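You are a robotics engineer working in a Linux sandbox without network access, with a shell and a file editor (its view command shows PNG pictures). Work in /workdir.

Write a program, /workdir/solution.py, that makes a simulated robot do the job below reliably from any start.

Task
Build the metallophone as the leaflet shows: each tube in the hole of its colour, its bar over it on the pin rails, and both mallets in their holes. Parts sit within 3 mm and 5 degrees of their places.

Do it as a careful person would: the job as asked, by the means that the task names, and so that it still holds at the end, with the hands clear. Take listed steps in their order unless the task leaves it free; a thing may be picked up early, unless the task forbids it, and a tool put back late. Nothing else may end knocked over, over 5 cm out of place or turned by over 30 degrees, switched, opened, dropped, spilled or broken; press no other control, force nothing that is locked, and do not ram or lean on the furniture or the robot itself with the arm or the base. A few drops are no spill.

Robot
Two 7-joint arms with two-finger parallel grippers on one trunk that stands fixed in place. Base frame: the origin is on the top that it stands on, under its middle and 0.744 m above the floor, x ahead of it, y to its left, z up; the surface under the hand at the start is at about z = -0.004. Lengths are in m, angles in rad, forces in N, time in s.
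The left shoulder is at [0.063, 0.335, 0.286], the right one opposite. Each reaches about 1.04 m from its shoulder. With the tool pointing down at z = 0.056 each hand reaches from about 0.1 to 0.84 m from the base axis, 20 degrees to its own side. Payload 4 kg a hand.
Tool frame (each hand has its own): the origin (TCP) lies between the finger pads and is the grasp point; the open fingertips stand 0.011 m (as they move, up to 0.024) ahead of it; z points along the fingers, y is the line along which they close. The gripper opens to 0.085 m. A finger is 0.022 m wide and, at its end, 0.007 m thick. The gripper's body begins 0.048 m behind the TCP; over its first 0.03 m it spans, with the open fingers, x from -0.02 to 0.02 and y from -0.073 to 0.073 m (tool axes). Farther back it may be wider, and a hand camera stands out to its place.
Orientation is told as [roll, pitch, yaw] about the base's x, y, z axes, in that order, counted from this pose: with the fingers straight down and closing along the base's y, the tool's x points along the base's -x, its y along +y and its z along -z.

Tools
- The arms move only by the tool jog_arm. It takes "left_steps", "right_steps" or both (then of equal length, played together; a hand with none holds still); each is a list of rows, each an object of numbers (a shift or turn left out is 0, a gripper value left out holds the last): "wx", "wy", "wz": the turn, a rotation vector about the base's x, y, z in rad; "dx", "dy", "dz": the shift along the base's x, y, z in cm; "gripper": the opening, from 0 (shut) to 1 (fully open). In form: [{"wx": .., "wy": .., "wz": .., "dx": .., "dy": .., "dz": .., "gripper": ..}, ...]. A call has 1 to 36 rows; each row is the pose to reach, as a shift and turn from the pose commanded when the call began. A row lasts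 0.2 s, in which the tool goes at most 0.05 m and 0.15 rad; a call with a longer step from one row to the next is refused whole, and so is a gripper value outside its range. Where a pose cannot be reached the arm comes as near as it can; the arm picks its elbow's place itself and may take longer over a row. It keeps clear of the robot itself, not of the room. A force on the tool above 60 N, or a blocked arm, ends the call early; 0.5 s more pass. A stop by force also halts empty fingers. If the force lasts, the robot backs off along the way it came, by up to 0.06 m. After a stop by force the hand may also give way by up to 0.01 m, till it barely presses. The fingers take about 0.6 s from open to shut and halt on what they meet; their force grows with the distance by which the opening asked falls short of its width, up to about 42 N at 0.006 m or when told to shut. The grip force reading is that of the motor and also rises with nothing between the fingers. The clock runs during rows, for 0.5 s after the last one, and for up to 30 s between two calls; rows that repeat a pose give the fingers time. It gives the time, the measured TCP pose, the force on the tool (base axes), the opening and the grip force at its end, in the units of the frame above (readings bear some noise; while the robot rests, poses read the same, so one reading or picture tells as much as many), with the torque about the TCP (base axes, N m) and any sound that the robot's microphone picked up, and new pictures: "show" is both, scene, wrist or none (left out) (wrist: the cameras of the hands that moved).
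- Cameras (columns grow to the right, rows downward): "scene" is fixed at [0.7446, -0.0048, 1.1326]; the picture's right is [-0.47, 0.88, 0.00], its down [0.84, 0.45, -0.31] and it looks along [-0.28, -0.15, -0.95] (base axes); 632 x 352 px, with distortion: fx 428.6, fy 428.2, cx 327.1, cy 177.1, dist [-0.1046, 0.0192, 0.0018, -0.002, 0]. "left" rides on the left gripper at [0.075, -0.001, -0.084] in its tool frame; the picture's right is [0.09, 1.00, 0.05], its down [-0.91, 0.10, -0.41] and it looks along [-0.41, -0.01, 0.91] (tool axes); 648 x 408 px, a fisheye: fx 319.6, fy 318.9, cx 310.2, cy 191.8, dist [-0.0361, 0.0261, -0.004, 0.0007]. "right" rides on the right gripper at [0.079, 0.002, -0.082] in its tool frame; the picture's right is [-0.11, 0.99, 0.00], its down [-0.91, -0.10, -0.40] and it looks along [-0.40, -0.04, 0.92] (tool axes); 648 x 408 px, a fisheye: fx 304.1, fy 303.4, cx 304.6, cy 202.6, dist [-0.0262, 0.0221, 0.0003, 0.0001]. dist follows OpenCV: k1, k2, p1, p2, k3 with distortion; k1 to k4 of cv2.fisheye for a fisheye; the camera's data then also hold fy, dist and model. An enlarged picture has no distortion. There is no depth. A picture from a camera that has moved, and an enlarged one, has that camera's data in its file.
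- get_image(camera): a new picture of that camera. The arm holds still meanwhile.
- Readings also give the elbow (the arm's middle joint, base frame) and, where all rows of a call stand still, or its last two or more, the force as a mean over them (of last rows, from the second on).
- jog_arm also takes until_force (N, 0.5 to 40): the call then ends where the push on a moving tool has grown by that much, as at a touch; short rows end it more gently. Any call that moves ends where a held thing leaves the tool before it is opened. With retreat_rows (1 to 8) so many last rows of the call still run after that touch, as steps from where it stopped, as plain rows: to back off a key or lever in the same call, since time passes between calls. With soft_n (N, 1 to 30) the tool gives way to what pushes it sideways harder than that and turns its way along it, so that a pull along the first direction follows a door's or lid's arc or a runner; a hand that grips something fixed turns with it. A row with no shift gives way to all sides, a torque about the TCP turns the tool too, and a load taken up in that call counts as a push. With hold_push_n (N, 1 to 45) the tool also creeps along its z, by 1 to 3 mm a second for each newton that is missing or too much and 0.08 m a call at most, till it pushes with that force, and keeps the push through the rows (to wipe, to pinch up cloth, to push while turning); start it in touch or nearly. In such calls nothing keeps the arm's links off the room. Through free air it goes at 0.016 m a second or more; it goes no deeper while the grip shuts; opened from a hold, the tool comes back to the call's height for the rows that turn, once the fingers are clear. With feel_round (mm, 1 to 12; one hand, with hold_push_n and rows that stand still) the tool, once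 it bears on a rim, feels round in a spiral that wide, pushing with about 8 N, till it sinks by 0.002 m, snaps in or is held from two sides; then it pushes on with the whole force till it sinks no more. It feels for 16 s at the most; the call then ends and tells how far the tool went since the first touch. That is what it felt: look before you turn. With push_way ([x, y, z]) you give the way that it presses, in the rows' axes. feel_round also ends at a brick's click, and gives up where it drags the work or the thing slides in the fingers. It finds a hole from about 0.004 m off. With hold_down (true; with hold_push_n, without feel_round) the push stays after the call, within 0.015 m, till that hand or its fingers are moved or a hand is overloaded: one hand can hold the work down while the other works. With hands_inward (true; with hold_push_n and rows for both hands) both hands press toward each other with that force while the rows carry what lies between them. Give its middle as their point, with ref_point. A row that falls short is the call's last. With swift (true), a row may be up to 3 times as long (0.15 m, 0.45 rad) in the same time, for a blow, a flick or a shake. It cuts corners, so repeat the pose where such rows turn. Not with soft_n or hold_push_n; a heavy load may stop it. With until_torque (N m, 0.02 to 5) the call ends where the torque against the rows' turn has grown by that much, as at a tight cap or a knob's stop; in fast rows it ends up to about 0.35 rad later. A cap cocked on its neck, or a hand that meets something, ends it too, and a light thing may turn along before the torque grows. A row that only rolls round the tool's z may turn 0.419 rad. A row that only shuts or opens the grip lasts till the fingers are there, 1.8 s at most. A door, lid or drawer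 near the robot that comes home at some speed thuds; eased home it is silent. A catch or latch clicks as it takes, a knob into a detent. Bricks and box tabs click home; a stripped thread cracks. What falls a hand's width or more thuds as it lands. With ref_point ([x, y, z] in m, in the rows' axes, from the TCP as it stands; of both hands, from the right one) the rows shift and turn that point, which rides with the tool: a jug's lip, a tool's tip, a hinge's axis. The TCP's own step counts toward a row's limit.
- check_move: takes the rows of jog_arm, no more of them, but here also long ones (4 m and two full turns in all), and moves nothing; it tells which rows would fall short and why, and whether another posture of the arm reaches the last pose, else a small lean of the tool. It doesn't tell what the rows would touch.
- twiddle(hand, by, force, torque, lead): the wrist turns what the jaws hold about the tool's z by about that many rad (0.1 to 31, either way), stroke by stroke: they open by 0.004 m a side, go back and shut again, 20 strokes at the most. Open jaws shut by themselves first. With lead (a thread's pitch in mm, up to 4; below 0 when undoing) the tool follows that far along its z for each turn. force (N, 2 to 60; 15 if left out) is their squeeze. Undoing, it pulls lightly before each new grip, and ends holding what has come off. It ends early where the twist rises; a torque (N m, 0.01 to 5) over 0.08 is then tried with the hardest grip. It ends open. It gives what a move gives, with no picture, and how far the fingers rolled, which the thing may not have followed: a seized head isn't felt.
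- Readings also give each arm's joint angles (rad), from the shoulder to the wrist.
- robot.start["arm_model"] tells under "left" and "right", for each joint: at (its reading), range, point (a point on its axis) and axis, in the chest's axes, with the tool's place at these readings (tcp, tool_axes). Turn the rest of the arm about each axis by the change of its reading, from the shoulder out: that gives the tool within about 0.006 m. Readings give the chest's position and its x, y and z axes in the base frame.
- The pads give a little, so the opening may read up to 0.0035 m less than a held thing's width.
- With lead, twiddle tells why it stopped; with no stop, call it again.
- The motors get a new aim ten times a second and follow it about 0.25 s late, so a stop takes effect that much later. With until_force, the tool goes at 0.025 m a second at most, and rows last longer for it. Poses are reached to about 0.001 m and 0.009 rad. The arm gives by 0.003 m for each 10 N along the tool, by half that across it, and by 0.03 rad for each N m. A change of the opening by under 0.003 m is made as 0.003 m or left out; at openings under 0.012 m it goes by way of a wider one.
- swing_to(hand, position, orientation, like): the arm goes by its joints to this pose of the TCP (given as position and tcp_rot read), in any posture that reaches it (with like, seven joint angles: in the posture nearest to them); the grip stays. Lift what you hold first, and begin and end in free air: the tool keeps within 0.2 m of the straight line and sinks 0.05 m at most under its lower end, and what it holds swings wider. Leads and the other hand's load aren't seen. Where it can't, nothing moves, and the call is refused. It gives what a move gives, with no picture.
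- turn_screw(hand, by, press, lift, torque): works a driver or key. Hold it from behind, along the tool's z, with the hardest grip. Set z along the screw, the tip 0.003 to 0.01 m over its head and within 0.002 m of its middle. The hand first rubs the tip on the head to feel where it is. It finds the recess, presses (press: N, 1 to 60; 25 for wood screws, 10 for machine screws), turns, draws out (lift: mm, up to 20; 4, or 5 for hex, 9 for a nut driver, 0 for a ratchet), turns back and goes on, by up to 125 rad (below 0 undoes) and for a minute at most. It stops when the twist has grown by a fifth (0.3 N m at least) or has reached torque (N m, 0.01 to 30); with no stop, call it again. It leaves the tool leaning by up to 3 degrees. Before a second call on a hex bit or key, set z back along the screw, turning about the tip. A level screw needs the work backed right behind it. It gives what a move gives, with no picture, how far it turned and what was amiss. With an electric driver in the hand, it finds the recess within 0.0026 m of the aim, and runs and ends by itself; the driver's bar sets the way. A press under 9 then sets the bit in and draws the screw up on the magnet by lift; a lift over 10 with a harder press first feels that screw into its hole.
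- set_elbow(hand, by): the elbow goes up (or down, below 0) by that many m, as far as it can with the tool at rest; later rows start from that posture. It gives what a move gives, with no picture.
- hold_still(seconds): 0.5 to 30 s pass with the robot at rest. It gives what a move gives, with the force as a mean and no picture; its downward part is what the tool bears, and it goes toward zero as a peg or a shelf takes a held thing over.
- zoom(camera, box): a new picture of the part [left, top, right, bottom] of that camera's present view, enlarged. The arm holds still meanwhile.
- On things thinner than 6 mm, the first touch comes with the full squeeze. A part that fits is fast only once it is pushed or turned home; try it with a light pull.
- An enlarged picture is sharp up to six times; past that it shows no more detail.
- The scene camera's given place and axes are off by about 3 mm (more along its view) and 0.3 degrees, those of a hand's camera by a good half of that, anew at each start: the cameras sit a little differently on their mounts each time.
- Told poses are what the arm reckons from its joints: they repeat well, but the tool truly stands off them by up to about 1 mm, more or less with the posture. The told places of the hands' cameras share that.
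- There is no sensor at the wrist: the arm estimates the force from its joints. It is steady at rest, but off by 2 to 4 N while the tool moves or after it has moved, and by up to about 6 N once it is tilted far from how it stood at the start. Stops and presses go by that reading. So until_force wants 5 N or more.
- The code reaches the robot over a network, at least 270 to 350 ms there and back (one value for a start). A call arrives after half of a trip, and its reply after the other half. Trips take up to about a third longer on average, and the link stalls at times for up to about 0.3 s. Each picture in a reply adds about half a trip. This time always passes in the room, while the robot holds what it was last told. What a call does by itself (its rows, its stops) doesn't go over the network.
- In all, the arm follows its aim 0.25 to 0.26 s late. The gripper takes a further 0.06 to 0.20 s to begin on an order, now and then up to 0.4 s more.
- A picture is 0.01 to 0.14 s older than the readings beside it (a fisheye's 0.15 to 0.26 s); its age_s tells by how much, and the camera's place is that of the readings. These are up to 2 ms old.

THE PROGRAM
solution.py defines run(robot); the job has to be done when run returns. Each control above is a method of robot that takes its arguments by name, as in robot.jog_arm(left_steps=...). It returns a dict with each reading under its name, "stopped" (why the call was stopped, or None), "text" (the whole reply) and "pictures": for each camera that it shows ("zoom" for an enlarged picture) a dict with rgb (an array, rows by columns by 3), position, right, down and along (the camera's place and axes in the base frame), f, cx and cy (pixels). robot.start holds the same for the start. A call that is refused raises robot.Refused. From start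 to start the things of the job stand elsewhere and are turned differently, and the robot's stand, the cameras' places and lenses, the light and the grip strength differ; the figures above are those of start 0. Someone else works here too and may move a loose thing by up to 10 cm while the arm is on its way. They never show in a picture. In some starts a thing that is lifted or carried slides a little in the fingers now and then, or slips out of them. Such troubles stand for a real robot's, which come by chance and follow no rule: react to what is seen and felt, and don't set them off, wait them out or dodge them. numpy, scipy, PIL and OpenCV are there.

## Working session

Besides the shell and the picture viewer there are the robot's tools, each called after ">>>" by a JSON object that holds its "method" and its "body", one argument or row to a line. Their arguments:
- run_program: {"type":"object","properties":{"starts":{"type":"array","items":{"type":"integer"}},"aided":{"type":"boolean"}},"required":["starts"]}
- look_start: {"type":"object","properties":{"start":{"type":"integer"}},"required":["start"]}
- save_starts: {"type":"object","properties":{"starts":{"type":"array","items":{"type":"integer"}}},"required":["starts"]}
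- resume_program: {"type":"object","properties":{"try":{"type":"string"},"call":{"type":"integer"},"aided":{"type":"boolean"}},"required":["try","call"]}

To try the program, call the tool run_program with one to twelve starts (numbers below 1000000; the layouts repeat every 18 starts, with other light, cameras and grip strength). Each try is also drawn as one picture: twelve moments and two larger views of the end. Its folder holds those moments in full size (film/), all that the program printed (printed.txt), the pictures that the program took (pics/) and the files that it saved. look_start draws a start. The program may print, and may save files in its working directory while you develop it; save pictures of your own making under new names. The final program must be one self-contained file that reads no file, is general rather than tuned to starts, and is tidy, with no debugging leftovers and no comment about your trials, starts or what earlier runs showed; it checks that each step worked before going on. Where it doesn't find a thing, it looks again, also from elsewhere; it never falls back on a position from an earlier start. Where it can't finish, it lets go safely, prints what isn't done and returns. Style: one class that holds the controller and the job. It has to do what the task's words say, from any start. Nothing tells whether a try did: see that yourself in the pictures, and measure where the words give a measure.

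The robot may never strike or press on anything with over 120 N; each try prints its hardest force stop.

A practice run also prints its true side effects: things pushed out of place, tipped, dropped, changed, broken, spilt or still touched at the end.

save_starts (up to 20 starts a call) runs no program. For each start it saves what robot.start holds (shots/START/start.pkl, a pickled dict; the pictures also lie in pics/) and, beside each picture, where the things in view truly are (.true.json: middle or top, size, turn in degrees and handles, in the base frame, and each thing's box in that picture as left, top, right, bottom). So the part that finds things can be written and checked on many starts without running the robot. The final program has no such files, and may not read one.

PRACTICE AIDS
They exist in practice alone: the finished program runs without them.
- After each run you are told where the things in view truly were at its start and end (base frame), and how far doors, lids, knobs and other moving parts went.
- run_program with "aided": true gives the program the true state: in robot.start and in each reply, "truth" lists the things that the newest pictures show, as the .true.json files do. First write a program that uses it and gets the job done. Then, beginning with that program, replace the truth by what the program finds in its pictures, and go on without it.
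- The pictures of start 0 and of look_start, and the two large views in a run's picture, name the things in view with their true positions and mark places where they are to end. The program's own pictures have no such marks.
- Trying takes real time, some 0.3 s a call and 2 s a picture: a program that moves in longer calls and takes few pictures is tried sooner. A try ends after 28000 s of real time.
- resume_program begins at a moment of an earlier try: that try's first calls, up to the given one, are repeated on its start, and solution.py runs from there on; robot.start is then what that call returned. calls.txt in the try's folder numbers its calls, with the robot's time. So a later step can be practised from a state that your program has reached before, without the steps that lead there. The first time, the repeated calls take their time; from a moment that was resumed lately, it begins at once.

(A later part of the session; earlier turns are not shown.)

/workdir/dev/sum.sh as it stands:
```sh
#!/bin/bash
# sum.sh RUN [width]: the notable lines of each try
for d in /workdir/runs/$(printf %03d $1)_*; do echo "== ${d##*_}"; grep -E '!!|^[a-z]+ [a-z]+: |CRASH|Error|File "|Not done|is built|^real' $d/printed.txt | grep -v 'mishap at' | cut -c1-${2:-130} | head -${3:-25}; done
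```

```bash
cd /workdir && cat src/g_survey.py src/h_plan.py
```

```text
    # ------------------------------------------------------------ finding the things

    @staticmethod
    def ring_colours(views, shape, pose):
        colours = np.hstack([colours_at(view, shape, pose).reshape(8, -1, 3) for view in views])
        return np.ma.median(np.ma.masked_invalid(colours), 1).filled(0)

    def frame_in(self, view):
        """Search one picture for the frame. Gives the score, pose and size of the best match."""
        best = (-1, None, None)
        for size in (0.94, 0.98, 1.02, 1.06):
            shape = frame_shape(size)
            rings = Record(**{**vars(shape), "drawn": []})
            rows = search([view], rings, (place((0.45, 0, 0)), 0.35, 0.5), [FRAME_HEIGHT * size - 0.005],
                          yaws=np.arange(0, np.pi, 0.04), count=2)
            for (_, row), holes_off, flip in product(rows, range(-2, 3), (0, np.pi)):
                pose = row @ place((holes_off * HOLE_PITCH * size, 0, 0), (0, 0, flip))
                score, pose = best_of([view], shape, pose, slides(0.003, 0.0015, 0.02, 0.01), slack=0.002)
                seen = self.ring_colours([view], shape, pose)
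                score = (score + np.mean([likeness(*pair) for pair in zip(seen, COLOURS.values())])) / 2
                if score > best[0]:
                    best = (score, pose, size)
        return best

    def find_frame(self):
        """Look for the frame with a hand's camera: where the fixed camera suggests, then elsewhere."""
        suggested = self.frame_in(self.overview())[1][:3, 3]
        for spot in (suggested, *lattice([0.45], [-0.15, 0.15, -0.4, 0.4], [FRAME_HEIGHT])):
            hand = self.hands_near(spot)[0]
            self.look_down_on(hand, spot, np.clip(self.twist(hand), -2.3, 2.3))
            score, pose, size = self.frame_in(self.look(hand))
            print('frame',hand,score,pose[:3,3],size)#DEV
            if score > 0.42:
                self.size, self.frame = size, Record(shape=frame_shape(size), pose=pose)
                return True
        return False

    def shift_frame(self, pose):
        for part in self.parts:
            if part.seated:
                part.pose = pose @ inv(self.frame.pose) @ part.pose
        self.frame.pose = pose

    def follow_frame(self, views):
        """Find the frame, with what sits on it, after it may have been moved."""
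        shape, old = self.frame.shape, self.frame.pose
        seated = [solid(carry(inv(old) @ part.pose, one.points))
                  for part in self.parts if part.seated and part.kind != "mallet" for one in part.shape.drawn[:1]]
        whole = make_shape(1, shape.drawn + seated, shape.marks)
        found = search(views, whole, (old, 0.14, 0.14), [old[2, 3]], yaws=spread(0.7, 0.02), count=1)
        found += search(views, whole, (old, 0.14, 0.14), [old[2, 3] + 0.015], yaws=spread(0.7, 0.02), count=1)
        guesses = [old] + [best_of(views, whole, nudge(pose, UP * (old[2, 3] - pose[2, 3])),
                                   slides(0.012, 0.002, 0.02, 0.01), slack=0.002, spacing=0.008)[1] for _, pose in found]
        poses = [fit(views, whole, guess, LEVEL, reach=0.003, spacing=0.003) for guess in guesses]
        score, pose = max(((agreement(views, whole, [pose])[0], pose) for pose in poses), key=first_item)
        self.note('!! follow', score, gap(old, pose))#DEV
        if score > 0.3:
            self.shift_frame(pose)

    def hands_near(self, spot):
        return sorted(HANDS, key=lambda hand: norm(self.arms[hand].shoulder - spot))

    def fly_over(self, closely=False):
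        """Pictures of the whole table from both hands and the fixed camera, and enlarged ones of the frame."""
        wide, close = [], []
        middle = self.frame.pose[:3, 3]
        ends = carry(self.frame.pose, np.array([[0.33, 0, -0.08], [-0.33, 0, -0.08]]))
        corners = carry(self.frame.pose, self.frame.shape.drawn[0].points)
        for hand in self.hands_near(middle):
            end, way = ends[np.argmax(ends[:, 1] * self.arms[hand].shoulder[1])], np.sign(self.twist(hand))
            for target, twist, lean in ((end, 2.3, 0), (middle, 2.3, 0.4), (middle, 0.8, -0.3), (end, -0.6, 0),
                                        (middle, -0.8, 0), (middle, -2.3, 0)):
                self.look_down_on(hand, target, way * twist, lean=lean)
                wide.append(self.look(hand))
                if closely:
                    close.append(self.look(hand, corners))
        wide.append(self.overview())
        return wide, close + [self.look("scene", corners)] if closely else []

    def calibrate(self, views):
        """Work out the frame's pose and size, and how the cameras truly sit, from views of the frame."""
        shape, rough = self.frame.shape, self.frame.pose
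        spots = lattice(HOLES_X, [-0.05, 0.05], [0]) * self.size
        sightings = []
        for view in map(self.corrected, views):
            _, pose = best_of([view], shape, rough, slides(0.014, 0.002, 0.01, 0.01, 0.012), slack=0.002, spacing=0.008)
            pose = fit([view], shape, pose, np.diag([0.005] * 3 + [0.004, 0.004, 0.02]), reach=0.0025)
            print(view.camera,agreement([view], shape, [pose]),pose[:3,3]-rough[:3,3])#DEV
            if agreement([view], shape, [pose])[0] > 0.4:
                shown = in_sight(view, carry(pose, spots))
                sightings.append((view, spots[shown], carry(inv(view.pose) @ pose, spots[shown])))

        def unpacked(unknowns):
            errors = {name: place(*(six.reshape(2, 3) * MOUNT_ERRORS[name in HANDS]))
                      for name, six in zip(self.cameras, unknowns[5:].reshape(-1, 6))}
            return nudge(rough, unknowns[:3] / 1000, UP * unknowns[3] / 1000), 1 + unknowns[4] / 1000, errors

        def misses(unknowns):
            pose, growth, errors = unpacked(unknowns)
            out = [unknowns[5:]]
            for view, points, seen in sightings:
                expected = carry(inv(view.told @ errors[view.camera]) @ pose, points * growth)
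                out.append((unit(expected) * norm(seen, axis=1)[:, None] - seen).ravel() / 0.0008)
            return np.concatenate(out)

        sol = least_squares(misses, np.zeros(23), loss="soft_l1")
        pose, growth, errors = unpacked(sol.x)
        print('calib',sol.x.round(1),(sol.fun[18:].std()*.8).round(2),abs(sol.fun[18:]*.8).max().round(2))#DEV
        self.size *= growth
        self.frame = Record(shape=frame_shape(self.size), pose=pose)
        self.table = pose[2, 3] - FRAME_HEIGHT * self.size
        for name, camera in self.cameras.items():
            camera.error = errors[name]
        return all(sum(view.camera == hand for view, _, _ in sightings) >= 3 for hand in HANDS)

    def balance_colours(self, views):
        """Take each camera's colour cast from the rings on the frame."""
        for name, camera in self.cameras.items():
            own = [self.corrected(view) for view in views if view.camera == name]
            seen = self.ring_colours(own, self.frame.shape, self.frame.pose)
            if seen.any(1).all():
                camera.balance *= np.mean(list(COLOURS.values()), 0) / seen.mean(0)
        for view in views:
            self.corrected(view)

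    def find_leaflet(self, views):
        """The leaflet is the tallest thing to keep clear of. Any straight edge behind the frame may be its foot."""
        edge, behind = make_shape(1, [], [rectangle(0.2, 0.0005)], level=0.002), (self.frame.pose @ place((0, 0.22, 0)), 0.7, 0.2)
        edges = search(views, edge, behind, [self.table], yaws=spread(0.6, 0.02), others=self.bodies(), count=16)
        along, tried = lattice(spread(0.12, 0.006), spread(0.004, 0.004), [0]), []
        for (_, foot), size in product(edges, 1 + spread(0.12, 0.02)):
            changes = np.pad(along @ foot[:3, :3].T, ((0, 0), (0, 3)))
            tried.append((*best_of(views, leaflet_shape(size), foot, changes, slack=0.003, spacing=0.03), size))
        best = 0.3
        for _, pose, size in sorted(tried, key=lambda one: -one[0])[:6]:
            shape = leaflet_shape(size)
            pose = fit(views, shape, pose, LEVEL, reach=0.006, spacing=0.01)
            score = agreement(views, shape, [pose], self.bodies(self.leaflet), 0.001, 0.01)[0]
            if score > best:
                best, self.leaflet = score, Record(shape=shape, pose=pose)
        if self.leaflet: print('leaflet',best,self.leaflet.shape.level/.13,(inv(self.frame.pose)@self.leaflet.pose)[:3,3],gap(self.frame.pose,self.leaflet.pose)[1])#DEV

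    def evidence(self, views, part, pose):
        """How well the pictures show the part at a pose, by its edges and its colour (0 to 1)."""
        others, alike, weight = self.bodies(part), 0.0, 1.0
        rivals = COLOURS.values() if part.colour in COLOURS.values() else [part.colour]
        for view in views:
            colours = colours_at(view, part.shape, pose, others)
            colours = colours[np.isfinite(colours[:, 0])]
            if len(colours):
                trust = len(colours) / (1 + (norm(pose[:3, 3] - view.pose[:3, 3]) / view.focal[0] / 0.0015) ** 4)
                own, *each = (likeness(np.median(colours, 0), colour) for colour in (part.colour, *rivals))
                alike, weight = alike + trust * own * own / max(each), weight + trust
        edges = agreement(views, part.shape, [pose], others, 0.0004)[0]
        self.dbg=(round(edges,2),round(alike/weight,2))#DEV
        return np.sqrt(max(edges, 0) * alike / weight)

    def sightings(self, views, part, rests):
        """Scores and poses at which the part may rest on the table in one of these ways."""
        others, found = self.bodies(part), []
        for rest in rests:
            attitude = nudge(rest, -rest[:3, 3])
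            radius = norm(carry(attitude, part.skin)[:, :2], axis=1).max()
            yaws = np.arange(0, np.pi * (1 if abs(rest[2, 2]) > 0.9 else 2), 0.005 / radius)
            for _, pose in search(views, part.shape, (self.frame.pose, 0.65, 0.35), [self.table + rest[2, 3]], part.colour,
                                  attitude, [0] if part.round and abs(rest[2, 2]) > 0.9 else yaws, others, count=4):
                pose = fit(views, part.shape, pose, LEVEL, others, 0.003, 0.002)
                if part.letter:
                    pose = max((pose, pose @ place(turn=UP * np.pi)),
                               key=lambda way: sum(letter_match(view, part, way) for view in views))
                found.append((self.evidence(views, part, pose), pose))
        return found

    def look_around(self):
        """Look the whole table over again, and find what is lost or has been moved."""
        views, _ = self.fly_over()
        self.follow_frame(views)
        loose = [part for part in self.parts if not part.seated]
        self.find_parts(views, [part for part in loose
                                if part.pose is None or self.evidence(views, part, part.pose) < 0.85 * part.score])
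        self.furnish()

    def find_parts(self, views, parts, as_laid_out=False):
        """Share out what the pictures show among the parts, so that no two claim the same thing."""
        for part in parts:
            part.pose = None
        found = [(score, row, pose) for row, part in enumerate(parts)
                 for score, pose in self.sightings(views, part, [part.laid_out] + ([] if as_laid_out else part.rests))]
        spots, claims = [], {}
        for score, row, pose in sorted(found, key=lambda one: -one[0]):
            core = carry(pose, parts[row].skin * 0.6)
            if score > 0.25 and clearance(core, 0, self.bodies()).min() > 0:
                same = [spot for spot, body in enumerate(spots) if clearance(core, 0, [body]).min() < 0]
                claims.setdefault((row, same[0] if same else len(spots)), (score, pose))
                spots += [] if same else [(parts[row].shape.solids, pose)]
        scores = np.zeros((len(parts), len(spots)))
        for cell, (score, _) in claims.items():
            scores[cell] = score
        self.scores=scores#DEV
        for cell in zip(*linear_sum_assignment(-scores)):
            if cell in claims:
                parts[cell[0]].score, parts[cell[0]].pose = claims[cell]
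        for p in parts: print('   found', p.name, None if p.pose is None else (round(p.score,2), (inv(self.frame.pose)@p.pose)[:3,3], p.pose[2,2].round(2)))#DEV

    def furnish(self):
        """The table, the racks under the bars and the block that holds the mallets."""
        self.ground = [([block(2, 2, -0.1, 0)], place(UP * self.table))]
        rack = [block(0.07, 0.04, 0, 0.005), *(block(0.025, 0.04, 0, RACK_HEIGHT * self.size, (x, 0)) for x in (-0.046, 0.046))]
        balls = [part.pose[:2, 3] for part in self.parts 
                 if part.kind == "mallet" and part.pose is not None and part.pose[2, 2] > 0.9 and not part.seated]
        for part in self.parts:
            if part.kind == "bar" and part.pose is not None and abs(part.pose[2, 3] - self.table - part.laid_out[2, 3]) < 0.003:
                self.ground.append((rack, nudge(part.pose, UP * (self.table - part.pose[2, 3]))))
        if balls:
            stand = place((*np.mean(balls, 0), self.table), UP * np.arctan2(*(balls[-1] - balls[0])[::-1]))
            self.furniture.append(([block(0.06, 0.031, 0, 0.042 * self.size)], stand))

    def survey(self):
        """Find the frame, calibrate the cameras on it and find all other things. Gives whether that worked."""
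        if not self.find_frame():
            return False
        wide, close = self.fly_over(closely=True)
        if not all(self.calibrate(close) for _ in range(2)):
            return False
        self.balance_colours(wide)
        self.find_leaflet(wide)
        self.parts = make_parts(self.size)
        self.find_parts(wide, self.parts, as_laid_out=True)
        self.furnish()
        corners = np.vstack([carry(pose, solids[0].points) for solids, pose in self.bodies(self.leaflet)]) * [1, 1, 0]
        self.work_area = [solid(np.vstack([corners - UP, corners + UP]))], np.eye(4)
        return True

    # ------------------------------------------------------------ planning

    def strain(self, hand, tool, rise):
        """How awkward a pose, and the one that far above it, are for the arm; infinite beyond its limits."""
        spare = np.array([[(posture.stretch - STRETCH[0]) / 0.04, (STRETCH[1] - posture.stretch) / 0.02,
                           (2.9 - abs(posture.twist)) / 0.7, (2.0 - posture.bend) / 0.15, (posture.bend - 0.3) / 0.3]
                          for posture in (self.posture(hand, tool), self.posture(hand, nudge(tool, UP * rise)))]).min(0)
        if spare.min() < 0 or any(hand == other and np.allclose(tool, pose, atol=0.12) and
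                                  norm(gap(tool, pose)[0]) < 0.02 for other, pose in self.unreached):
            return np.inf
        return np.arccos(min(-tool[2, 2], 1)) + ((1 - spare).clip(0) ** 2).sum()

    def crowding(self, grasp, part, bodies):
        """How tight the way straight down to a grasp is; infinite where the hand or the arm would touch."""
        column = [nudge(grasp.tool, UP * rise) for rise in np.arange(0, 0.125, 0.012)]
        free = min(hand_room(column, grasp.opening, bodies + self.furniture).min(),
                   self.arm_room(grasp.hand, column[:1], part)[0] / 2)
        return np.inf if free < 0.0025 else 0.7 * max(1 - free / 0.014, 0) ** 2

    def grasps(self, part):
        """Costs and ways in which a hand might take the part as it lies."""
        axis = part.pose[:3, 2]
        if part.round and abs(axis[2]) > 0.95:
            closings = unit(np.cross(axis, circle(1, corners=24)))
        else:
            closings = np.outer([1, -1], unit(np.cross(axis, UP)) if part.round else part.pose[:3, 1])
        rolls, offsets = ([0], [0]) if part.round else (spread(0.36, 0.09), spread(0.037, 0.037) * self.size)
        options = []
        for closing, pitch, roll in product(closings, spread(0.8, 0.2), rolls):
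            ahead = unit(np.cross(UP, closing))
            axes = place(part.pose[:3, 3])
            axes[:3, :3] = np.c_[ahead, closing, np.cross(ahead, closing)]
            axes = axes @ place(turn=(roll, 0, 0)) @ place(turn=(0, pitch, 0))
            for offset, hand in product(offsets, HANDS):
                spot = nudge(axes, offset * part.pose[:3, 0])
                corner = np.clip(pitch / 0.3, -1, 1) * (part.bite - 0.011)
                tool = spot @ place((-corner, 0, part.bite - finger_length(part.shape.width)))
                cost = self.strain(hand, tool, HOVER) + 2 * abs(roll) + 14 * abs(offset)
                cost += 0.02 * abs(self.posture(hand, tool).twist - self.twist(hand))
                options += [(cost + 120 * shy, Record(hand=hand, tool=tool @ place((0, 0, -shy)),
                                                      opening=part.shape.width + 0.01 + 0.008 * abs(roll)))
                            for shy in (0, 0.002, 0.004)]
        return options

    def free_seats(self, part):
        """The part's seats that no other part has taken."""
        taken = [other.pose[:3, 3] for other in self.parts if other.seated and other is not part]
        seats = [self.frame.pose @ seat for seat in part.seats]
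        return [seat for seat in seats if all(norm(seat[:3, 3] - at) > 0.008 for at in taken)]

    def releases(self, hand, part, grip, goals, drop):
        """Ways to let go of the held part at one of the goals, or at most drop above it, cheapest first."""
        def surcharge(release):
            heights = np.arange(0, drop + 0.0005, 0.001)
            under = self.bodies(part, built=[True]) + self.ground
            clear = hand_room([nudge(release.tool, UP * height) for height in heights], release.opening, under) > 0.001
            if not clear[-1]:
                return np.inf
            release.drop = heights[len(clear) - np.argmin(np.r_[clear[::-1], False])]
            return 40 * release.drop + self.crowding(release, part, self.bodies(part, built=[False]))

        options, eye = [], self.camera_now("scene").pose[:3, 3]
        for goal, spin in product(goals, np.arange(0, 2 * np.pi, np.pi / (12 if part.round else 1))):
            tool = goal @ place(turn=UP * spin) @ grip
            cost = self.strain(hand, tool, part.shape.entry + 0.015) + (1.5 if part.kind == "bar" and spin else 0)
            cost += 0.03 * abs(self.posture(hand, tool).twist - self.twist(hand)) if self.held else 0
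            cost += abs(tool[:3, 0] @ unit((eye - tool[:3, 3]) * [1, 1, 0])) ** 2 * (part.kind == "mallet")
            options.append((cost, Record(hand=hand, tool=tool, opening=part.shape.width + 0.006)))
        return cheapest_first(options, surcharge)

    def plans(self, part, goals, drop):
        """Grasps that serve both to take the part and to put it at one of the goals, cheapest first."""
        def surcharge(grasp):
            if hand_room([grasp.tool], grasp.opening, self.ground)[0] < 0.0008:
                return np.inf
            cost = self.crowding(grasp, part, self.bodies(part))
            if cost < np.inf:
                ways = self.releases(grasp.hand, part, inv(part.pose) @ grasp.tool, goals, drop)
                more, grasp.release = next(ways, (np.inf, None))
                cost += more
            return cost

        return cheapest_first(self.grasps(part), surcharge)

    def free_spots(self, part):
        """Poses in which the part could rest on the table, among the other things, the roomiest first."""
        places = carry(self.frame.pose, lattice(spread(0.5, 0.04), spread(0.28, 0.04), [0]))
        places[:, 2] = self.table + 0.005
        places = places[clearance(places, 0, [self.work_area]) < 0]
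        rests = [rest for rest in part.rests[:2] if rest[2, 3] < 0.1]
        poses = [place((*at[:2], self.table), UP * yaw) @ rest for at, rest in product(places, rests)
                 for yaw in np.arange(0, 1 if part.round and rest[2, 2] > 0.9 else 6, np.pi / 3)]
        floors = np.array([carry(pose, part.skin) for pose in poses]) * [1, 1, 0] + UP * (self.table + 0.005)
        obstacles = self.bodies(part) + self.furniture + self.ground[1:]
        room = clearance(np.hstack([floors, floors + UP * 0.09]), 0, obstacles, 0.06).min(1)
        return [poses[index] for index in np.argsort(-room) if room[index] > 0.015]

    def relay(self, part):
        """A grasp and a spot on the table to take the part to, from where it can then be seated."""
        here = part.pose
        for spot in self.free_spots(part)[:120:5]:
            part.pose = spot
            onward = cheapest(self.plans(part, self.free_seats(part), part.shape.drop))
            part.pose = here
            grasp = onward and cheapest(self.plans(part, [spot], 0.004))
            if grasp:
                return grasp, spot
        part.pose = None
        raise Mishap("neither hand can take it")
```

```bash
cd /workdir && cat src/i_work.py src/z_tail.py dev/mk.sh
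```

```text
    # ------------------------------------------------------------ measuring from close by

    def measure_loose(self, view, part):
        """Correct the pose of a part that the hand stands over."""
        others, pose = self.bodies(part), part.pose
        _, pose = best_of([view], part.shape, pose, slides(0.005, 0.001), others, 0.0007)
        if not part.round:
            lengthwise = np.outer(spread(0.1, 0.001), np.r_[pose[:3, 0], 0, 0, 0])
            _, pose = best_of([view], part.shape, pose, lengthwise, others, 0.0007, 0.002)
        leaning = np.diag([0, 0, 0, 0.03, 0.03, 0]) * (part.kind == "mallet")
        poses = [fit([view], part.shape, guess, LEVEL + leaning, others) for guess in (part.pose, pose)]
        score, pose = max(((self.evidence([view], part, pose), pose) for pose in poses), key=first_item)
        self.note('pick', score, gap(part.pose, pose)); self.show(view, 'pick')#DEV
        part.pose = pose if score > 0.3 else None
        require(part.pose is not None, "it is no longer where it was seen")

    def measure_lean(self, view, pose, tool):
        """How a held mallet leans between the fingers. The hand's camera hardly sees that; the fixed one helps."""
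        part, frame = self.held.part, self.frame
        side, others = self.look_at_work("scene", part, inv(frame.pose) @ pose), self.bodies(frame)
        _, seen = best_of([side], frame.shape, frame.pose, slides(0.012, 0.001), others, 0.0007, 0.002)
        seen = fit([side], frame.shape, seen, STEADY, others)
        side.pose = fit([view], frame.shape, frame.pose, STEADY, others, 0.003) @ inv(seen) @ side.pose
        views, others = [heightened(view), heightened(side)], self.bodies(part)
        angles = spread(0.35, 0.001)
        poses = [nudge(pose, turn=tool[:3, 1] * angle) for angle in angles]
        scores = shaft_end_scores(views[0], part.shape, poses, tool[:3, 1]) - abs(angles)
        s1 = scores.copy()#DEV
        scores += 2 * agreement(views[1:], part.shape.shank, poses, others, 0.001)
        best = fit(views, part.shape.stub, poses[scores.argmax()], in_axes(tool, np.eye(6)[3:5] * 0.01), others, 0.0008, 0.0005)
        print('   lean %d %d %d' % (s1.argmax() - 350, (scores - s1).argmax() - 350, gap(pose, best)[1] @ tool[:3, 1] * 1000), s1.max().round(2), ((scores - s1).max() / 2).round(2), (gap(frame.pose, seen)[0] * 1000).round(1)); part.pose = best; self.show(side, 'side')#DEV
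        return best

    def measure_held(self, view):
        """The pose of the held part. It may have slid between the fingers, or their pads may have squared it."""
        def fitted(guess):
            pose = fit([view], part.shape, guess, in_axes(tool, IN_HAND), others, 0.002)
            shift, turn = gap(expected, pose)
            return agreement([view], part.shape, [pose], others)[0] - 6 * norm(shift) - 0.25 * norm(turn), pose

        part, others = self.held.part, self.bodies(self.held.part, built=[True])
        tool = view.told @ inv(self.cameras[view.camera].mount)
        expected = tool @ inv(self.held.grip)
        squaring = np.cross(expected[:3, 1], tool[:3, 1]) * np.sign(expected[:3, 1] @ tool[:3, 1]) * (not part.round)
        score, pose = max((fitted(nudge(expected, turn=squaring * share))
                           for share in np.linspace(0, 1, 1 + int(norm(squaring) / 0.07))), key=first_item)
        if score < 0.62:
            slid = [lattice(spread(0.015, 0.0015), [0], spread(0.015, 0.003), [0], pitch + spread(0.04, 0.02), [0])
                    for pitch in spread(0.3, 0.1)]
            guesses = [best_of([view], part.shape, pose, in_axes(tool, some), others, 0.0008)[1] for some in slid]
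            score, pose = max([(score, pose), *map(fitted, guesses)], key=first_item)
        if part.kind == "mallet":
            pose = self.measure_lean(view, pose, tool)
        self.note('held', score, [c @ tool[:3, :3] for c in gap(expected, pose)]); part.pose = pose; self.show(view, 'held')#DEV
        require(score > 0.25, "it does not show clearly in the fingers")
        part.pose = pose
        return inv(pose) @ tool

    def measure_frame(self, views):
        """Correct the frame's pose. Gives whether the pictures show it about where it was."""
        others = self.bodies(self.frame)
        pose = fit(views, self.frame.shape, self.frame.pose, STEADY, others, 0.003)
        score = agreement(views, self.frame.shape, [pose], others)[0]
        self.note('frame', score, gap(self.frame.pose, pose))#DEV
        if score > 0.4:
            self.shift_frame(pose)
        return score > 0.4

    def look_at_work(self, camera, part, seat):
        """An enlarged picture of the part and of the frame round its seat."""
        if self.held:
            part.pose = self.tool(self.held.hand) @ inv(self.held.grip)
        return self.look(camera, np.vstack([carry(part.pose, part.skin), carry(self.frame.pose, circle(0.06, (*seat[:2, 3], 0)))]))

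    def judge(self, views, part):
        """Measure a part that was put on the frame, and note whether it sits in its place."""
        pose = part.pose = fit(views, part.shape, part.pose, ASKEW, self.bodies(part), 0.003)
        part.score, bearings = self.evidence(views, part, pose), part.shape.tips + UP * part.shape.entry * part.round
        off = min((carry(pose, bearings) - carry(seat, bearings)[::way]
                   for seat in self.free_seats(part) for way in (1, -1)), key=norm)
        print('   judge %s off %.1f %.2f z %.1f tilt %.3f' % (part.name, norm(off[:, :2], axis=1).max() * 1000, part.score, off[:, 2].max() * 1000, np.arccos(pose[2, 2])))#DEV
        part.seated = bool(part.score > 0.3 and norm(off[:, :2], axis=1).max() < 0.003 and off[:, 2].max() < 0.004
                           and pose[2, 2] > np.cos(0.06))
        return part.seated

    def inspect(self, parts):
        """Look at the frame from three sides, and give up as lost those of the parts that are not in place."""
        hand, views = self.hands_near(self.frame.pose[:3, 3])[0], []
        spots = np.vstack([carry(part.pose, part.skin) for part in parts])
        for twist in np.array([2.0, 0.0, -2.0]) * np.sign(self.twist(hand)):
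            self.look_down_on(hand, spots.mean(0), twist)
            views.append(self.look(hand, np.vstack([spots, spots.mean(0) + circle(0.08)])))
        if not self.measure_frame(views):
            self.look_around()
        for part in parts:
            if not self.judge(views, part):
                self.show(views[-1], 'inspect')#DEV
                part.pose = part.pose if part.score > 0.45 else None

    # ------------------------------------------------------------ handling a part

    def check_grip(self):
        if self.opening(self.held.hand) < self.held.width / 2:
            self.held.part.pose = self.held = None
            raise Mishap("it slipped out of the fingers")

    def approach(self, way, rise, opening=None):
        """Bring the hand to that far over a grasp or a release. One that it can't get to is not chosen again."""
        self.park(HANDS[way.hand == "left"])
        arrived = self.travel(way.hand, nudge(way.tool, UP * rise), opening, [way.tool])
        if self.held:
            self.check_grip()
        if not arrived:
            self.unreached.append((way.hand, way.tool))
            if not self.held:
                self.park(way.hand)
            raise Mishap("the arm could not get there")

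    def lift(self):
        """Draw the held part straight up till it is clear of holes, pins and its neighbours."""
        hand, part = self.held.hand, self.held.part
        rises = np.arange(0.02, 0.14, 0.005)
        skin = carry(self.aim[hand] @ inv(self.held.grip), part.skin) + rises[:, None, None] * UP
        room = clearance(skin, 0, self.bodies(part) + self.furniture, 0.008).min(1)
        self.move(hand, [nudge(self.aim[hand], UP * rises[np.argmax(room > room.max() - 0.001)])], step=0.01)
        self.check_grip()

    def pick(self, part, grasp):
        hand, grip = grasp.hand, inv(part.pose) @ grasp.tool
        self.approach(grasp, HOVER, grasp.opening)
        self.measure_loose(self.look(hand, carry(part.pose, part.skin * 1.3)), part)
        tool = part.pose @ grip
        self.move(hand, [nudge(tool, UP * HOVER / 2), tool], until_force=TOUCH)
        arrived = norm(gap(tool, self.tool(hand))[0]) < 0.003
        if arrived:
            self.set_fingers(hand, 0)
        self.note('closed', (self.opening(hand) - part.shape.width) * 1000, gap(tool, self.tool(hand)))#DEV
        if not arrived or abs(self.opening(hand) - part.shape.width) > 0.005:
            self.set_fingers(hand, grasp.opening)
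            self.move(hand, [nudge(tool, UP * HOVER)])
            self.unreached.append((hand, tool))
            part.pose = None
            raise Mishap("the fingers did not close on it")
        self.held = Record(hand=hand, part=part, grip=inv(part.pose) @ self.tool(hand), width=self.opening(hand),
                           origin=part.pose, tries=0)
        self.lift()

    def line_up(self, seat, lead):
        """By sight, bring the held part's tips just over their hole or pins, plus a sideways lead."""
        def misses(tool):
            return carry(tool @ inv(self.held.grip), part.shape.tips) - carry(ready, part.shape.tips)

        hand, part = self.held.hand, self.held.part
        for turn in range(4):
            view = self.look_at_work(hand, part, seat)
            self.held.grip = self.measure_held(view)
            if not self.measure_frame([view]):
                self.move(hand, [self.within_reach(hand, nudge(self.aim[hand], UP * 0.08))])
                self.follow_frame([self.look(hand), self.look("scene")])
                raise Mishap("the frame is no longer where it was seen")
            ready = nudge(self.frame.pose @ seat, UP * (part.shape.entry + 0.003) + lead)
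            wanted = ready @ self.held.grip
            if turn and (abs(misses(self.tool(hand))) < [0.0007, 0.0007, 0.002]).all():
                return
            require(norm(gap(self.tool(hand), wanted)[1]) < 0.1, "it has turned in the fingers")
            for gain in (1, 0.6, 0.6, 0.6, 0.6, 0.6, 0.6):
                aim = nudge(self.aim[hand], *(gain * change for change in gap(self.tool(hand), wanted)))
                self.move(hand, [aim], step=0.004, rest=1, until_force=TOUCH)
                self.check_grip()
                print('   miss', (misses(self.tool(hand)) * 1000).round(1).tolist())#DEV
                if norm(misses(self.tool(hand))[:, :2], axis=1).max() < 0.0005:
                    break

    def lower(self, seat, drop):
        """Lower the lined-up part to drop over its seat, in stages so short that it can't slide far in the fingers."""
        def binds(depth, wiggle=0.0):
            pose = nudge(aim, -UP * depth) @ inv(self.held.grip)
            twist = wiggle / max(norm(part.shape.tips[0, :2]), 0.01)
            poses = [nudge(pose, wiggle * way, UP * twist * way[0]) for way in circle(1, corners=6)] * 2 if wiggle else []
            arrived = self.move(hand, [one @ self.held.grip for one in (*poses, pose)], step=0.004, until_force=TOUCH)
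            self.check_grip()
            lag, push = self.tool(hand)[2, 3] - top[2, 3] + depth, self.readings[hand + "_force"][2] - idle
            print('   sink %.1f%s lag %.1f force %.1f' % (depth * 1000, ' wiggle' * bool(wiggle), lag * 1000, self.readings[hand + "_force"][2] - idle))#DEV
            return not arrived or push + max(lag / GIVE, 2) > 8

        hand, part = self.held.hand, self.held.part
        aim, top, idle = self.aim[hand], self.tool(hand), self.readings[hand + "_force"][2]
        goal = self.frame.pose @ seat
        whole = gap(goal @ self.held.grip, top)[0][2] - drop
        first = min(whole, 0.011)
        missed = binds(first - 0.004)
        stuck = missed or binds(first)
        grip = self.measure_held(self.look_at_work(hand, part, seat))
        tips = carry(part.pose, part.shape.tips) - carry(goal, part.shape.tips) - UP * part.shape.entry
        print('   entered', (tips * 1000).round(1).tolist())#DEV
        if missed or -tips[:, 2].max() < min(whole - 0.005, 0.0035) or norm(tips[:, :2], axis=1).max() > 0.005:
            self.held.grip = grip
            raise Mishap("it did not go in")
        for depth in np.linspace(first, whole, 1 + int(np.ceil((whole - first) / 0.015)))[not stuck:]:
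            if binds(depth) and (depth < whole or drop > 0.002):
                require(not (binds(depth, 0.001) and binds(depth, 0.002)), "it stuck on the way down")

    def let_go(self):
        hand, self.held = self.held.hand, None
        self.set_fingers(hand, self.opening(hand) + 0.006)
        self.move(hand, [nudge(self.aim[hand], UP * 0.03)], step=0.015, rest=1)

    def deliver(self):
        """One try at seating the held part. Later tries aim a little to one side or another."""
        hand, part = self.held.hand, self.held.part
        self.held.tries += 1
        release = cheapest(self.releases(hand, part, self.held.grip, self.free_seats(part), part.shape.drop))
        require(release, "it cannot be seated as it is held")
        seat = inv(self.frame.pose) @ release.tool @ inv(self.held.grip)
        self.approach(release, part.shape.entry + 0.015)
        try:
            self.line_up(seat, release.tool[:3, :2] @ LEADS[(self.held.tries - 1) % len(LEADS)] * [1, 1, 0])
            self.lower(seat, release.drop)
        except Mishap:
            if self.held:
                self.lift()
            raise
        self.let_go()
        part.pose = self.frame.pose @ seat
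        views = [self.look_at_work(hand, part, seat)]
        self.show(views[0], 'seated')#DEV
        if not (self.measure_frame(views) and self.judge(views, part)):
            self.inspect([part])
        require(part.seated, "it does not sit in its place")

    def put_down(self, goals):
        """Set the held part down at one of the poses on the table."""
        hand, part = self.held.hand, self.held.part
        release = cheapest(self.releases(hand, part, self.held.grip, goals, 0.004))
        require(release, "there is no place to set it down")
        self.approach(release, HOVER)
        self.move(hand, [nudge(release.tool, UP * release.drop)], step=0.005, until_force=TOUCH)
        part.pose = release.tool @ inv(self.held.grip)
        self.let_go()

    def fetch(self, part):
        """Take the part so that it can be seated. If no such grasp is to be had, first lay it out better."""
        if part.pose is None:
            self.look_around()
            require(part.pose is not None, "it is nowhere to be seen")
        grasp = cheapest(self.plans(part, self.free_seats(part), part.shape.drop))
        print(part.name, grasp and grasp.hand, self.readings['clock'], len(self.robot.log))#DEV
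        if grasp:
            self.pick(part, grasp)
        else:
            grasp, spot = self.relay(part)
            self.pick(part, grasp)
            self.put_down([spot])

    # ------------------------------------------------------------ the job

    def install(self, part):
        """Work on one part till it sits in its place or the tries are used up. The hands end empty."""
        self.unreached = []
        for steps_left in reversed(range(24)):
            try:
                if self.held and (self.held.tries >= 6 and part.kind != "mallet" or steps_left < 3):
                    self.put_down([self.held.origin] * (part.kind != "mallet") + self.free_spots(part)[:6])
                elif self.held:
                    self.deliver()
                elif part.seated or steps_left < 5 or part.searches >= 4:
                    return
                else:
                    part.searches += part.pose is None
                    self.fetch(part)
            except Mishap as mishap:
                print(f"{part.name}: {mishap}")
                print('  !! mishap at', len(self.robot.log))#DEV
        if self.held:
            self.move(self.held.hand, [nudge(self.aim[self.held.hand], -UP * 0.4)], step=0.005, until_force=TOUCH / 2)
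            self.let_go()
            part.pose = None

    def build(self):
        if not (self.survey() or self.survey()):
            print("Not done: the frame was not found, so nothing was built.")
            return
        for _, step in groupby(self.parts, lambda part: part.kind):
            step = list(step)
            for _ in range(3):
                for part in step:
                    self.install(part)
                seated = [part for part in step if part.seated]
                if seated:
                    self.inspect(seated)
                if all(part.seated for part in seated):
                    break
        for hand in HANDS:
            self.park(hand)
        missing = [part.name for part in self.parts if not part.seated]
        print("Not done: " + ", ".join(missing) if missing else "The metallophone is built.")




def run(robot):
    MetallophoneBuilder(robot).build()
#!/bin/bash
# mk.sh [final]: put the sources together into solution.py
cd /workdir
if [ "$1" = final ]; then cat src/*.py | grep -v '#DEV' > solution.py
else cat src/*.py dev/rec.py > solution.py; fi
cat src/*.py > dev/sol.py
python3 -m py_compile solution.py && wc -l solution.py
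```

```bash
cd /workdir && cat dev/rec.py; cat dev/ov.py; cat dev/lg.py; cat dev/hist.py; cat dev/ed.py; ls runs/017_start29 runs/017_start29/film; dev/sum.sh 17 150 40 | sed -n '/start29/,/start31/p'
```

```text
# ---- development recorder
import pickle as _pickle, time as _time, traceback as _tb
np.set_printoptions(precision=4, suppress=True, linewidth=200)
_run = run
class _Rec:
    def __init__(s, robot):
        s.shown = []; s._r = robot; s.start = robot.start; s.Refused = robot.Refused; s.log = [('start', {}, s._strip(robot.start), 0)]
    def _strip(s, r):
        r = dict(r); r['pictures'] = {c: {k: v for k, v in p.items() if k != 'rgb'} for c, p in r.get('pictures', {}).items()}
        return r
    def __getattr__(s, name):
        def call(**kw):
            t = _time.time()
            try: r = getattr(s._r, name)(**kw)
            except s.Refused as e:
                s.log.append((name, kw, str(e), 0)); print('  !! refused', len(s.log)-1, name, e); raise
            s.log.append((name, kw, s._strip(r), _time.time() - t))
            if r['stopped']: print('  !! stopped', len(s.log)-1, r['stopped'][:150])
            for line in r['text'].split('\n'):
                if name != 'check_move' and ('reach' in line or 'sound' in line or 'heard' in line): print('  !!', len(s.log)-1, line[:200])
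            return r
        return call
def run(robot):
    rec = _Rec(robot); t = _time.time(); c = _time.process_time()
    try: _run(rec)
    except Exception: print('CRASH', _tb.format_exc())
    finally:
        _pickle.dump(rec.log, open('log.pkl', 'wb')); _pickle.dump(rec.shown, open('shown.pkl', 'wb'))
        print('real %.0f cpu %.0f calls %d' % (_time.time() - t, _time.process_time() - c, len(rec.log)))
        print(' ' * 2500)
def _note(self, what, score, change):
    print('   %s %.2f %s %s' % (what, score, (change[0] * 1000).round(1).tolist(), (change[1] * 1000).round().astype(int).tolist()))
def _show(self, view, label):
    things = {p.name: (p.pose, p.seated) for p in self.parts}
    self.robot.shown.append((view.call, label, view.camera, view.pose, np.packbits(view.mask), self.size, self.frame.pose, things, self.held.part.name if self.held else None))
MetallophoneBuilder.note, MetallophoneBuilder.show = _note, _show
import sys
from u import *
from sol import *
def shown(run):
    r=Replay(run);out={}
    for k,label,cam,pose,mask,size,fp,things,held in pickle.load(open(run+'/shown.pkl','rb')): out[k]=(r,k,label,cam,pose,mask,size,fp,things,held)
    return out
def load(e):
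    r,k,label,cam,pose,mask,size,fp,things,held=e
    v=make_view(list(r.reply(k)['pictures'].values())[0],cam);v.pose=pose;v.mask=np.unpackbits(mask)[:v.mask.size].reshape(v.mask.shape)
    b=MetallophoneBuilder(Record(start=r.start));b.size=size;b.frame=Record(shape=frame_shape(size),pose=fp);b.parts=make_parts(size);b.table=fp[2,3]-FRAME_HEIGHT*size
    for e in r.log[:k]:
        if isinstance(e[2],dict): b.readings.update(e[2])
    for p in b.parts: p.pose,p.seated=things[p.name]
    v.balance=np.array([1.2,1.25,1.4],np.float32);b.P={p.name:p for p in b.parts}
    return b,v,f'{k} {label} {held or ""}'
if __name__=='__main__':
    S=shown(rundir(int(sys.argv[1]),int(sys.argv[2])))
    if len(sys.argv)==3: print([(k,e[2][0]) for k,e in S.items()]);exit()
    ims=[];labs=[]
    for k in map(int,sys.argv[3].split(',')):
        b,v,l=load(S[min(j for j in S if j>=k)]);im=draw(v,[])
        for t in [b.frame]+b.parts:
            if t.pose is not None:
                o=draw(v,[(t.shape,t.pose)],others=b.bodies(t));m=(o==(0,255,255)).all(2);im[m]=o[m]
        ims.append(im);labs.append(l)
    sheet(ims,'../v/s.png',int(sys.argv[4]) if len(sys.argv)>4 else 2,int(sys.argv[5]) if len(sys.argv)>5 else 648,labs)
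import sys
from u import *
from sol import *
L=pickle.load(open(rundir(int(sys.argv[1]),int(sys.argv[2]))+'/log.pkl','rb'))
for k in range(int(sys.argv[3]),int(sys.argv[4])+1):
    n,a,r,_=L[k]
    if n=='jog_arm':
        h=list(a)[0].split('_')[0];print(k,h[0],len(a[h+'_steps']),(np.array(r[h+'_position'])*1000).round(1).tolist(),r[h+'_tcp_rot'],r[h+'_force'],r[h+'_gripper_width'],'STOP' if r['stopped'] else '')
# hist.py RUN START "part name" lastcall [firstcall]: the part's first place in all pictures
from ov import *
S=shown(rundir(int(sys.argv[1]),int(sys.argv[2])));e=S[min(S)];b,v,l=load(e);r=e[0];p=b.P[sys.argv[3]];ims=[];labs=[]
for (k,cam),f in sorted(r.files.items()):
    if int((sys.argv+[40])[5])<=k<=int(sys.argv[4]):
        v=make_view(r.reply(k)['pictures'][cam],cam)
        if in_sight(v,p.pose[None,:3,3])[0]:
            im=crop(v,[(p.shape,p.pose)],p.pose[:3,3]+circle(.08),200)
            if im is not None: ims.append(im);labs.append(str(k))
sheet(ims[-16:],'../v/s.png',8,200,labs[-16:])
def sub(f,*pairs):
    s=open('/workdir/src/'+f).read()
    for a,b in zip(pairs[::2],pairs[1::2]):
        assert s.count(a)==1,(f,a,s.count(a))
        s=s.replace(a,b)
    open('/workdir/src/'+f,'w').write(s)
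import re,glob
def redef(text,after=None):
    """replace (or add after another) each def in text"""
    ind=re.match(r'\n*( *)',text).group(1)
    for chunk in re.split(r'\n+(?=%sdef )'%ind,text.strip('\n')):
        name=re.match(r' *def (\w+)',chunk).group(1)
        def find(n):
            for f in sorted(glob.glob('/workdir/src/*.py')):
                s=open(f).read();m=re.search(r'^%sdef %s\(.*\n(?:\n*%s .*\n)+'%(ind,n,ind),s,re.M)
                if m: return f,s,m
        r=find(name)
        if r: f,s,m=r; s=s[:m.start()]+chunk+'\n'+s[m.end():]
        else: f,s,m=find(after); s=s[:m.end()]+('\n' if ind else '\n\n')+chunk+'\n'+s[m.end():]
        open(f,'w').write(s); after=name
def undef(name,ind='    '):
    for f in glob.glob('/workdir/src/*.py'):
        s=open(f).read();open(f,'w').write(re.sub(r'^%sdef %s\(.*\n(?:\n*%s .*\n)+\n*'%(ind,name,ind),'',s,flags=re.M))
runs/017_start29:
calls.txt
film
film.png
log.pkl
pics
printed.txt
shown.pkl
solution.py

runs/017_start29/film:
00_0s.png
01_189s.png
02_812s.png
03_1322s.png
04_2179s.png
05_2778s.png
06_3280s.png
07_3355s.png
08_3413s.png
09_3439s.png
10_3997s.png
11_4362s.png
== start29
   !! check right hand would fall short: row 22, 23, 24, 25, 26 (row 22: the arm would meet the other arm; short by 0.017 m and 0.0 rad; another postu
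yellow tube: the arm could not get there
   !! check right hand would fall short: row 20, 21, 22 (row 20: the arm would meet the other arm; short by 0.023 m and 0.07 rad; another posture of t
green tube: the arm could not get there
second rail: it has turned in the fingers
second rail: it does not sit in its place
   !! follow 0.70 [-0.4, -0.1, -0.0] [0, 0, -1]
second rail: it is nowhere to be seen
   !! follow 0.69 [-0.0, -0.0, -0.1] [0, 0, 0]
second rail: it is nowhere to be seen
   !! follow 0.69 [0.0, -0.1, -0.0] [0, 0, 0]
second rail: it is nowhere to be seen
   !! follow 0.68 [0.1, 0.0, -0.0] [0, 0, 0]
second rail: it is nowhere to be seen
red bar: neither hand can take it
   !! follow 0.68 [-0.4, -0.3, 0.0] [0, 0, -1]
red bar: neither hand can take it
   !! follow 0.69 [-0.1, 0.1, -0.0] [0, 0, 0]
red bar: it is nowhere to be seen
   !! follow 0.68 [0.1, -0.1, 0.0] [0, 0, 1]
red bar: it is nowhere to be seen
   !! follow 0.69 [-0.1, 0.0, -0.1] [0, 0, 0]
red bar: it is nowhere to be seen
orange bar: neither hand can take it
   !! follow 0.68 [0.0, -0.1, -0.0] [0, 0, 0]
green bar: it does not sit in its place
green bar: the fingers did not close on it
   !! follow 0.55 [-0.2, -0.6, -0.1] [0, 0, -1]
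green bar: it is nowhere to be seen
   !! follow 0.55 [0.1, -0.0, -0.1] [0, 0, 0]
green bar: it is nowhere to be seen
   !! follow 0.55 [-0.1, 0.0, -0.1] [0, 0, 0]
green bar: it is nowhere to be seen
   !! follow 0.55 [0.0, 0.0, -0.1] [0, 0, 0]
green bar: it is nowhere to be seen
teal bar: it does not sit in its place
teal bar: the fingers did not close on it
   !! follow 0.52 [-0.3, -0.7, -0.1] [0, 0, 0]
teal bar: it is nowhere to be seen
   !! follow 0.51 [-0.1, -0.0, -0.1] [0, 0, 0]
== start30
second rail: it has turned in the fingers
second mallet: it has turned in the fingers
second mallet: it has turned in the fingers
second mallet: it has turned in the fingers
second mallet: it has turned in the fingers
second mallet: it has turned in the fingers
second mallet: it has turned in the fingers
second mallet: it did not go in
second mallet: it has turned in the fingers
second mallet: it has turned in the fingers
second mallet: it has turned in the fingers
second mallet: it has turned in the fingers
second mallet: it has turned in the fingers
second mallet: it has turned in the fingers
second mallet: it has turned in the fingers
second mallet: it has turned in the fingers
second mallet: it has turned in the fingers
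second mallet: it has turned in the fingers
second mallet: it has turned in the fingers
second mallet: it has turned in the fingers
second mallet: it has turned in the fingers
second mallet: there is no place to set it down
second mallet: there is no place to set it down
second mallet: there is no place to set it down
  !! stopped 735 stopped in row 10 (right hand): the force on the tool changed by as much as was asked; the commanded pose now lies on the row's line,
Not done: second mallet
real 1525 cpu 163 calls 750
== start31
```

```bash
cd /workdir && sed -n '/^first rail/,/^red bar: neither/p' runs/017_start29/printed.txt | cut -c1-170 | grep -v '   miss' | head -70
```

```text
first rail right 527.3 281
   pick 0.77 [1.0, -0.1, -0.0] [0, 0, 0]
   closed 0.24 [-0.3, 0.3, -0.2] [4, -2, -4]
   held 0.68 [0.2, -0.6, 2.6] [1, 3, 4]
   frame 0.73 [0.4, -1.3, -0.6] [1, 2, 1]
   held 0.72 [-0.0, -0.0, 0.2] [2, -2, 0]
   frame 0.66 [-0.2, 0.0, 0.2] [1, 1, -1]
   held 0.71 [-0.1, -0.0, 0.2] [2, -2, 0]
   frame 0.69 [0.1, 0.2, -0.1] [0, 1, 0]
   held 0.71 [-0.1, 0.0, 0.1] [-2, -2, 0]
   frame 0.68 [0.0, -0.3, 0.1] [0, 0, 0]
   sink 7.0 lag 0.5 force 2.5
   sink 11.0 lag 0.1 force 3.4
   held 0.71 [0.2, -0.0, -0.3] [1, 3, 1]
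   entered [[-0.1, 0.3, -7.6], [-0.1, 0.3, -7.2]]
   sink 17.8 lag 0.1 force 0.3
   frame 0.75 [-0.1, 0.1, -0.2] [0, 0, -1]
   judge first rail off 0.5 0.79 z 0.7 tilt 0.005
second rail left 583.2 318
   pick 0.72 [2.1, 1.4, -0.1] [0, 0, -5]
   closed 0.94 [2.7, 0.5, 4.2] [-1, -6, 0]
   held 0.29 [-3.3, 0.2, 18.9] [284, 36, -3]
   frame 0.83 [0.2, 1.6, 0.2] [1, 0, 0]
second rail: it has turned in the fingers
  !! mishap at 330
   held 0.45 [-0.3, -0.1, -0.6] [4, -8, 1]
   frame 0.90 [-0.1, -0.1, 0.0] [1, -1, 0]
   held 0.46 [-0.1, 0.0, -0.4] [4, -7, 0]
   frame 0.89 [0.2, -0.2, 0.1] [1, -1, 0]
   sink 7.0 lag -0.5 force 0.5
   sink 11.0 lag -0.6 force 0.4
   held 0.47 [0.0, 0.1, -0.8] [5, -3, -1]
   entered [[-0.9, 0.7, -5.8], [-0.8, 0.7, -7.7]]
   sink 18.5 lag -0.1 force 0.5
   frame 0.75 [-0.1, -0.1, -0.1] [1, 0, -1]
   judge second rail off 1.6 0.20 z 2.5 tilt 0.018
   frame 0.71 [-0.4, -0.3, -0.4] [0, 0, 0]
   judge second rail off 3.1 0.18 z 3.1 tilt 0.022
second rail: it does not sit in its place
  !! mishap at 353
   !! follow 0.70 [-0.4, -0.1, -0.0] [0, 0, -1]
   found second rail None
second rail: it is nowhere to be seen
  !! mishap at 397
   !! follow 0.69 [-0.0, -0.0, -0.1] [0, 0, 0]
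   found second rail None
second rail: it is nowhere to be seen
  !! mishap at 441
   !! follow 0.69 [0.0, -0.1, -0.0] [0, 0, 0]
   found second rail None
second rail: it is nowhere to be seen
  !! mishap at 486
   !! follow 0.68 [0.1, 0.0, -0.0] [0, 0, 0]
   found second rail None
second rail: it is nowhere to be seen
  !! mishap at 529
   frame 0.70 [0.4, 0.3, 0.1] [0, 0, 0]
   judge first rail off 0.4 0.87 z 0.1 tilt 0.005
red bar None 1037.4 538
red bar: neither hand can take it
```

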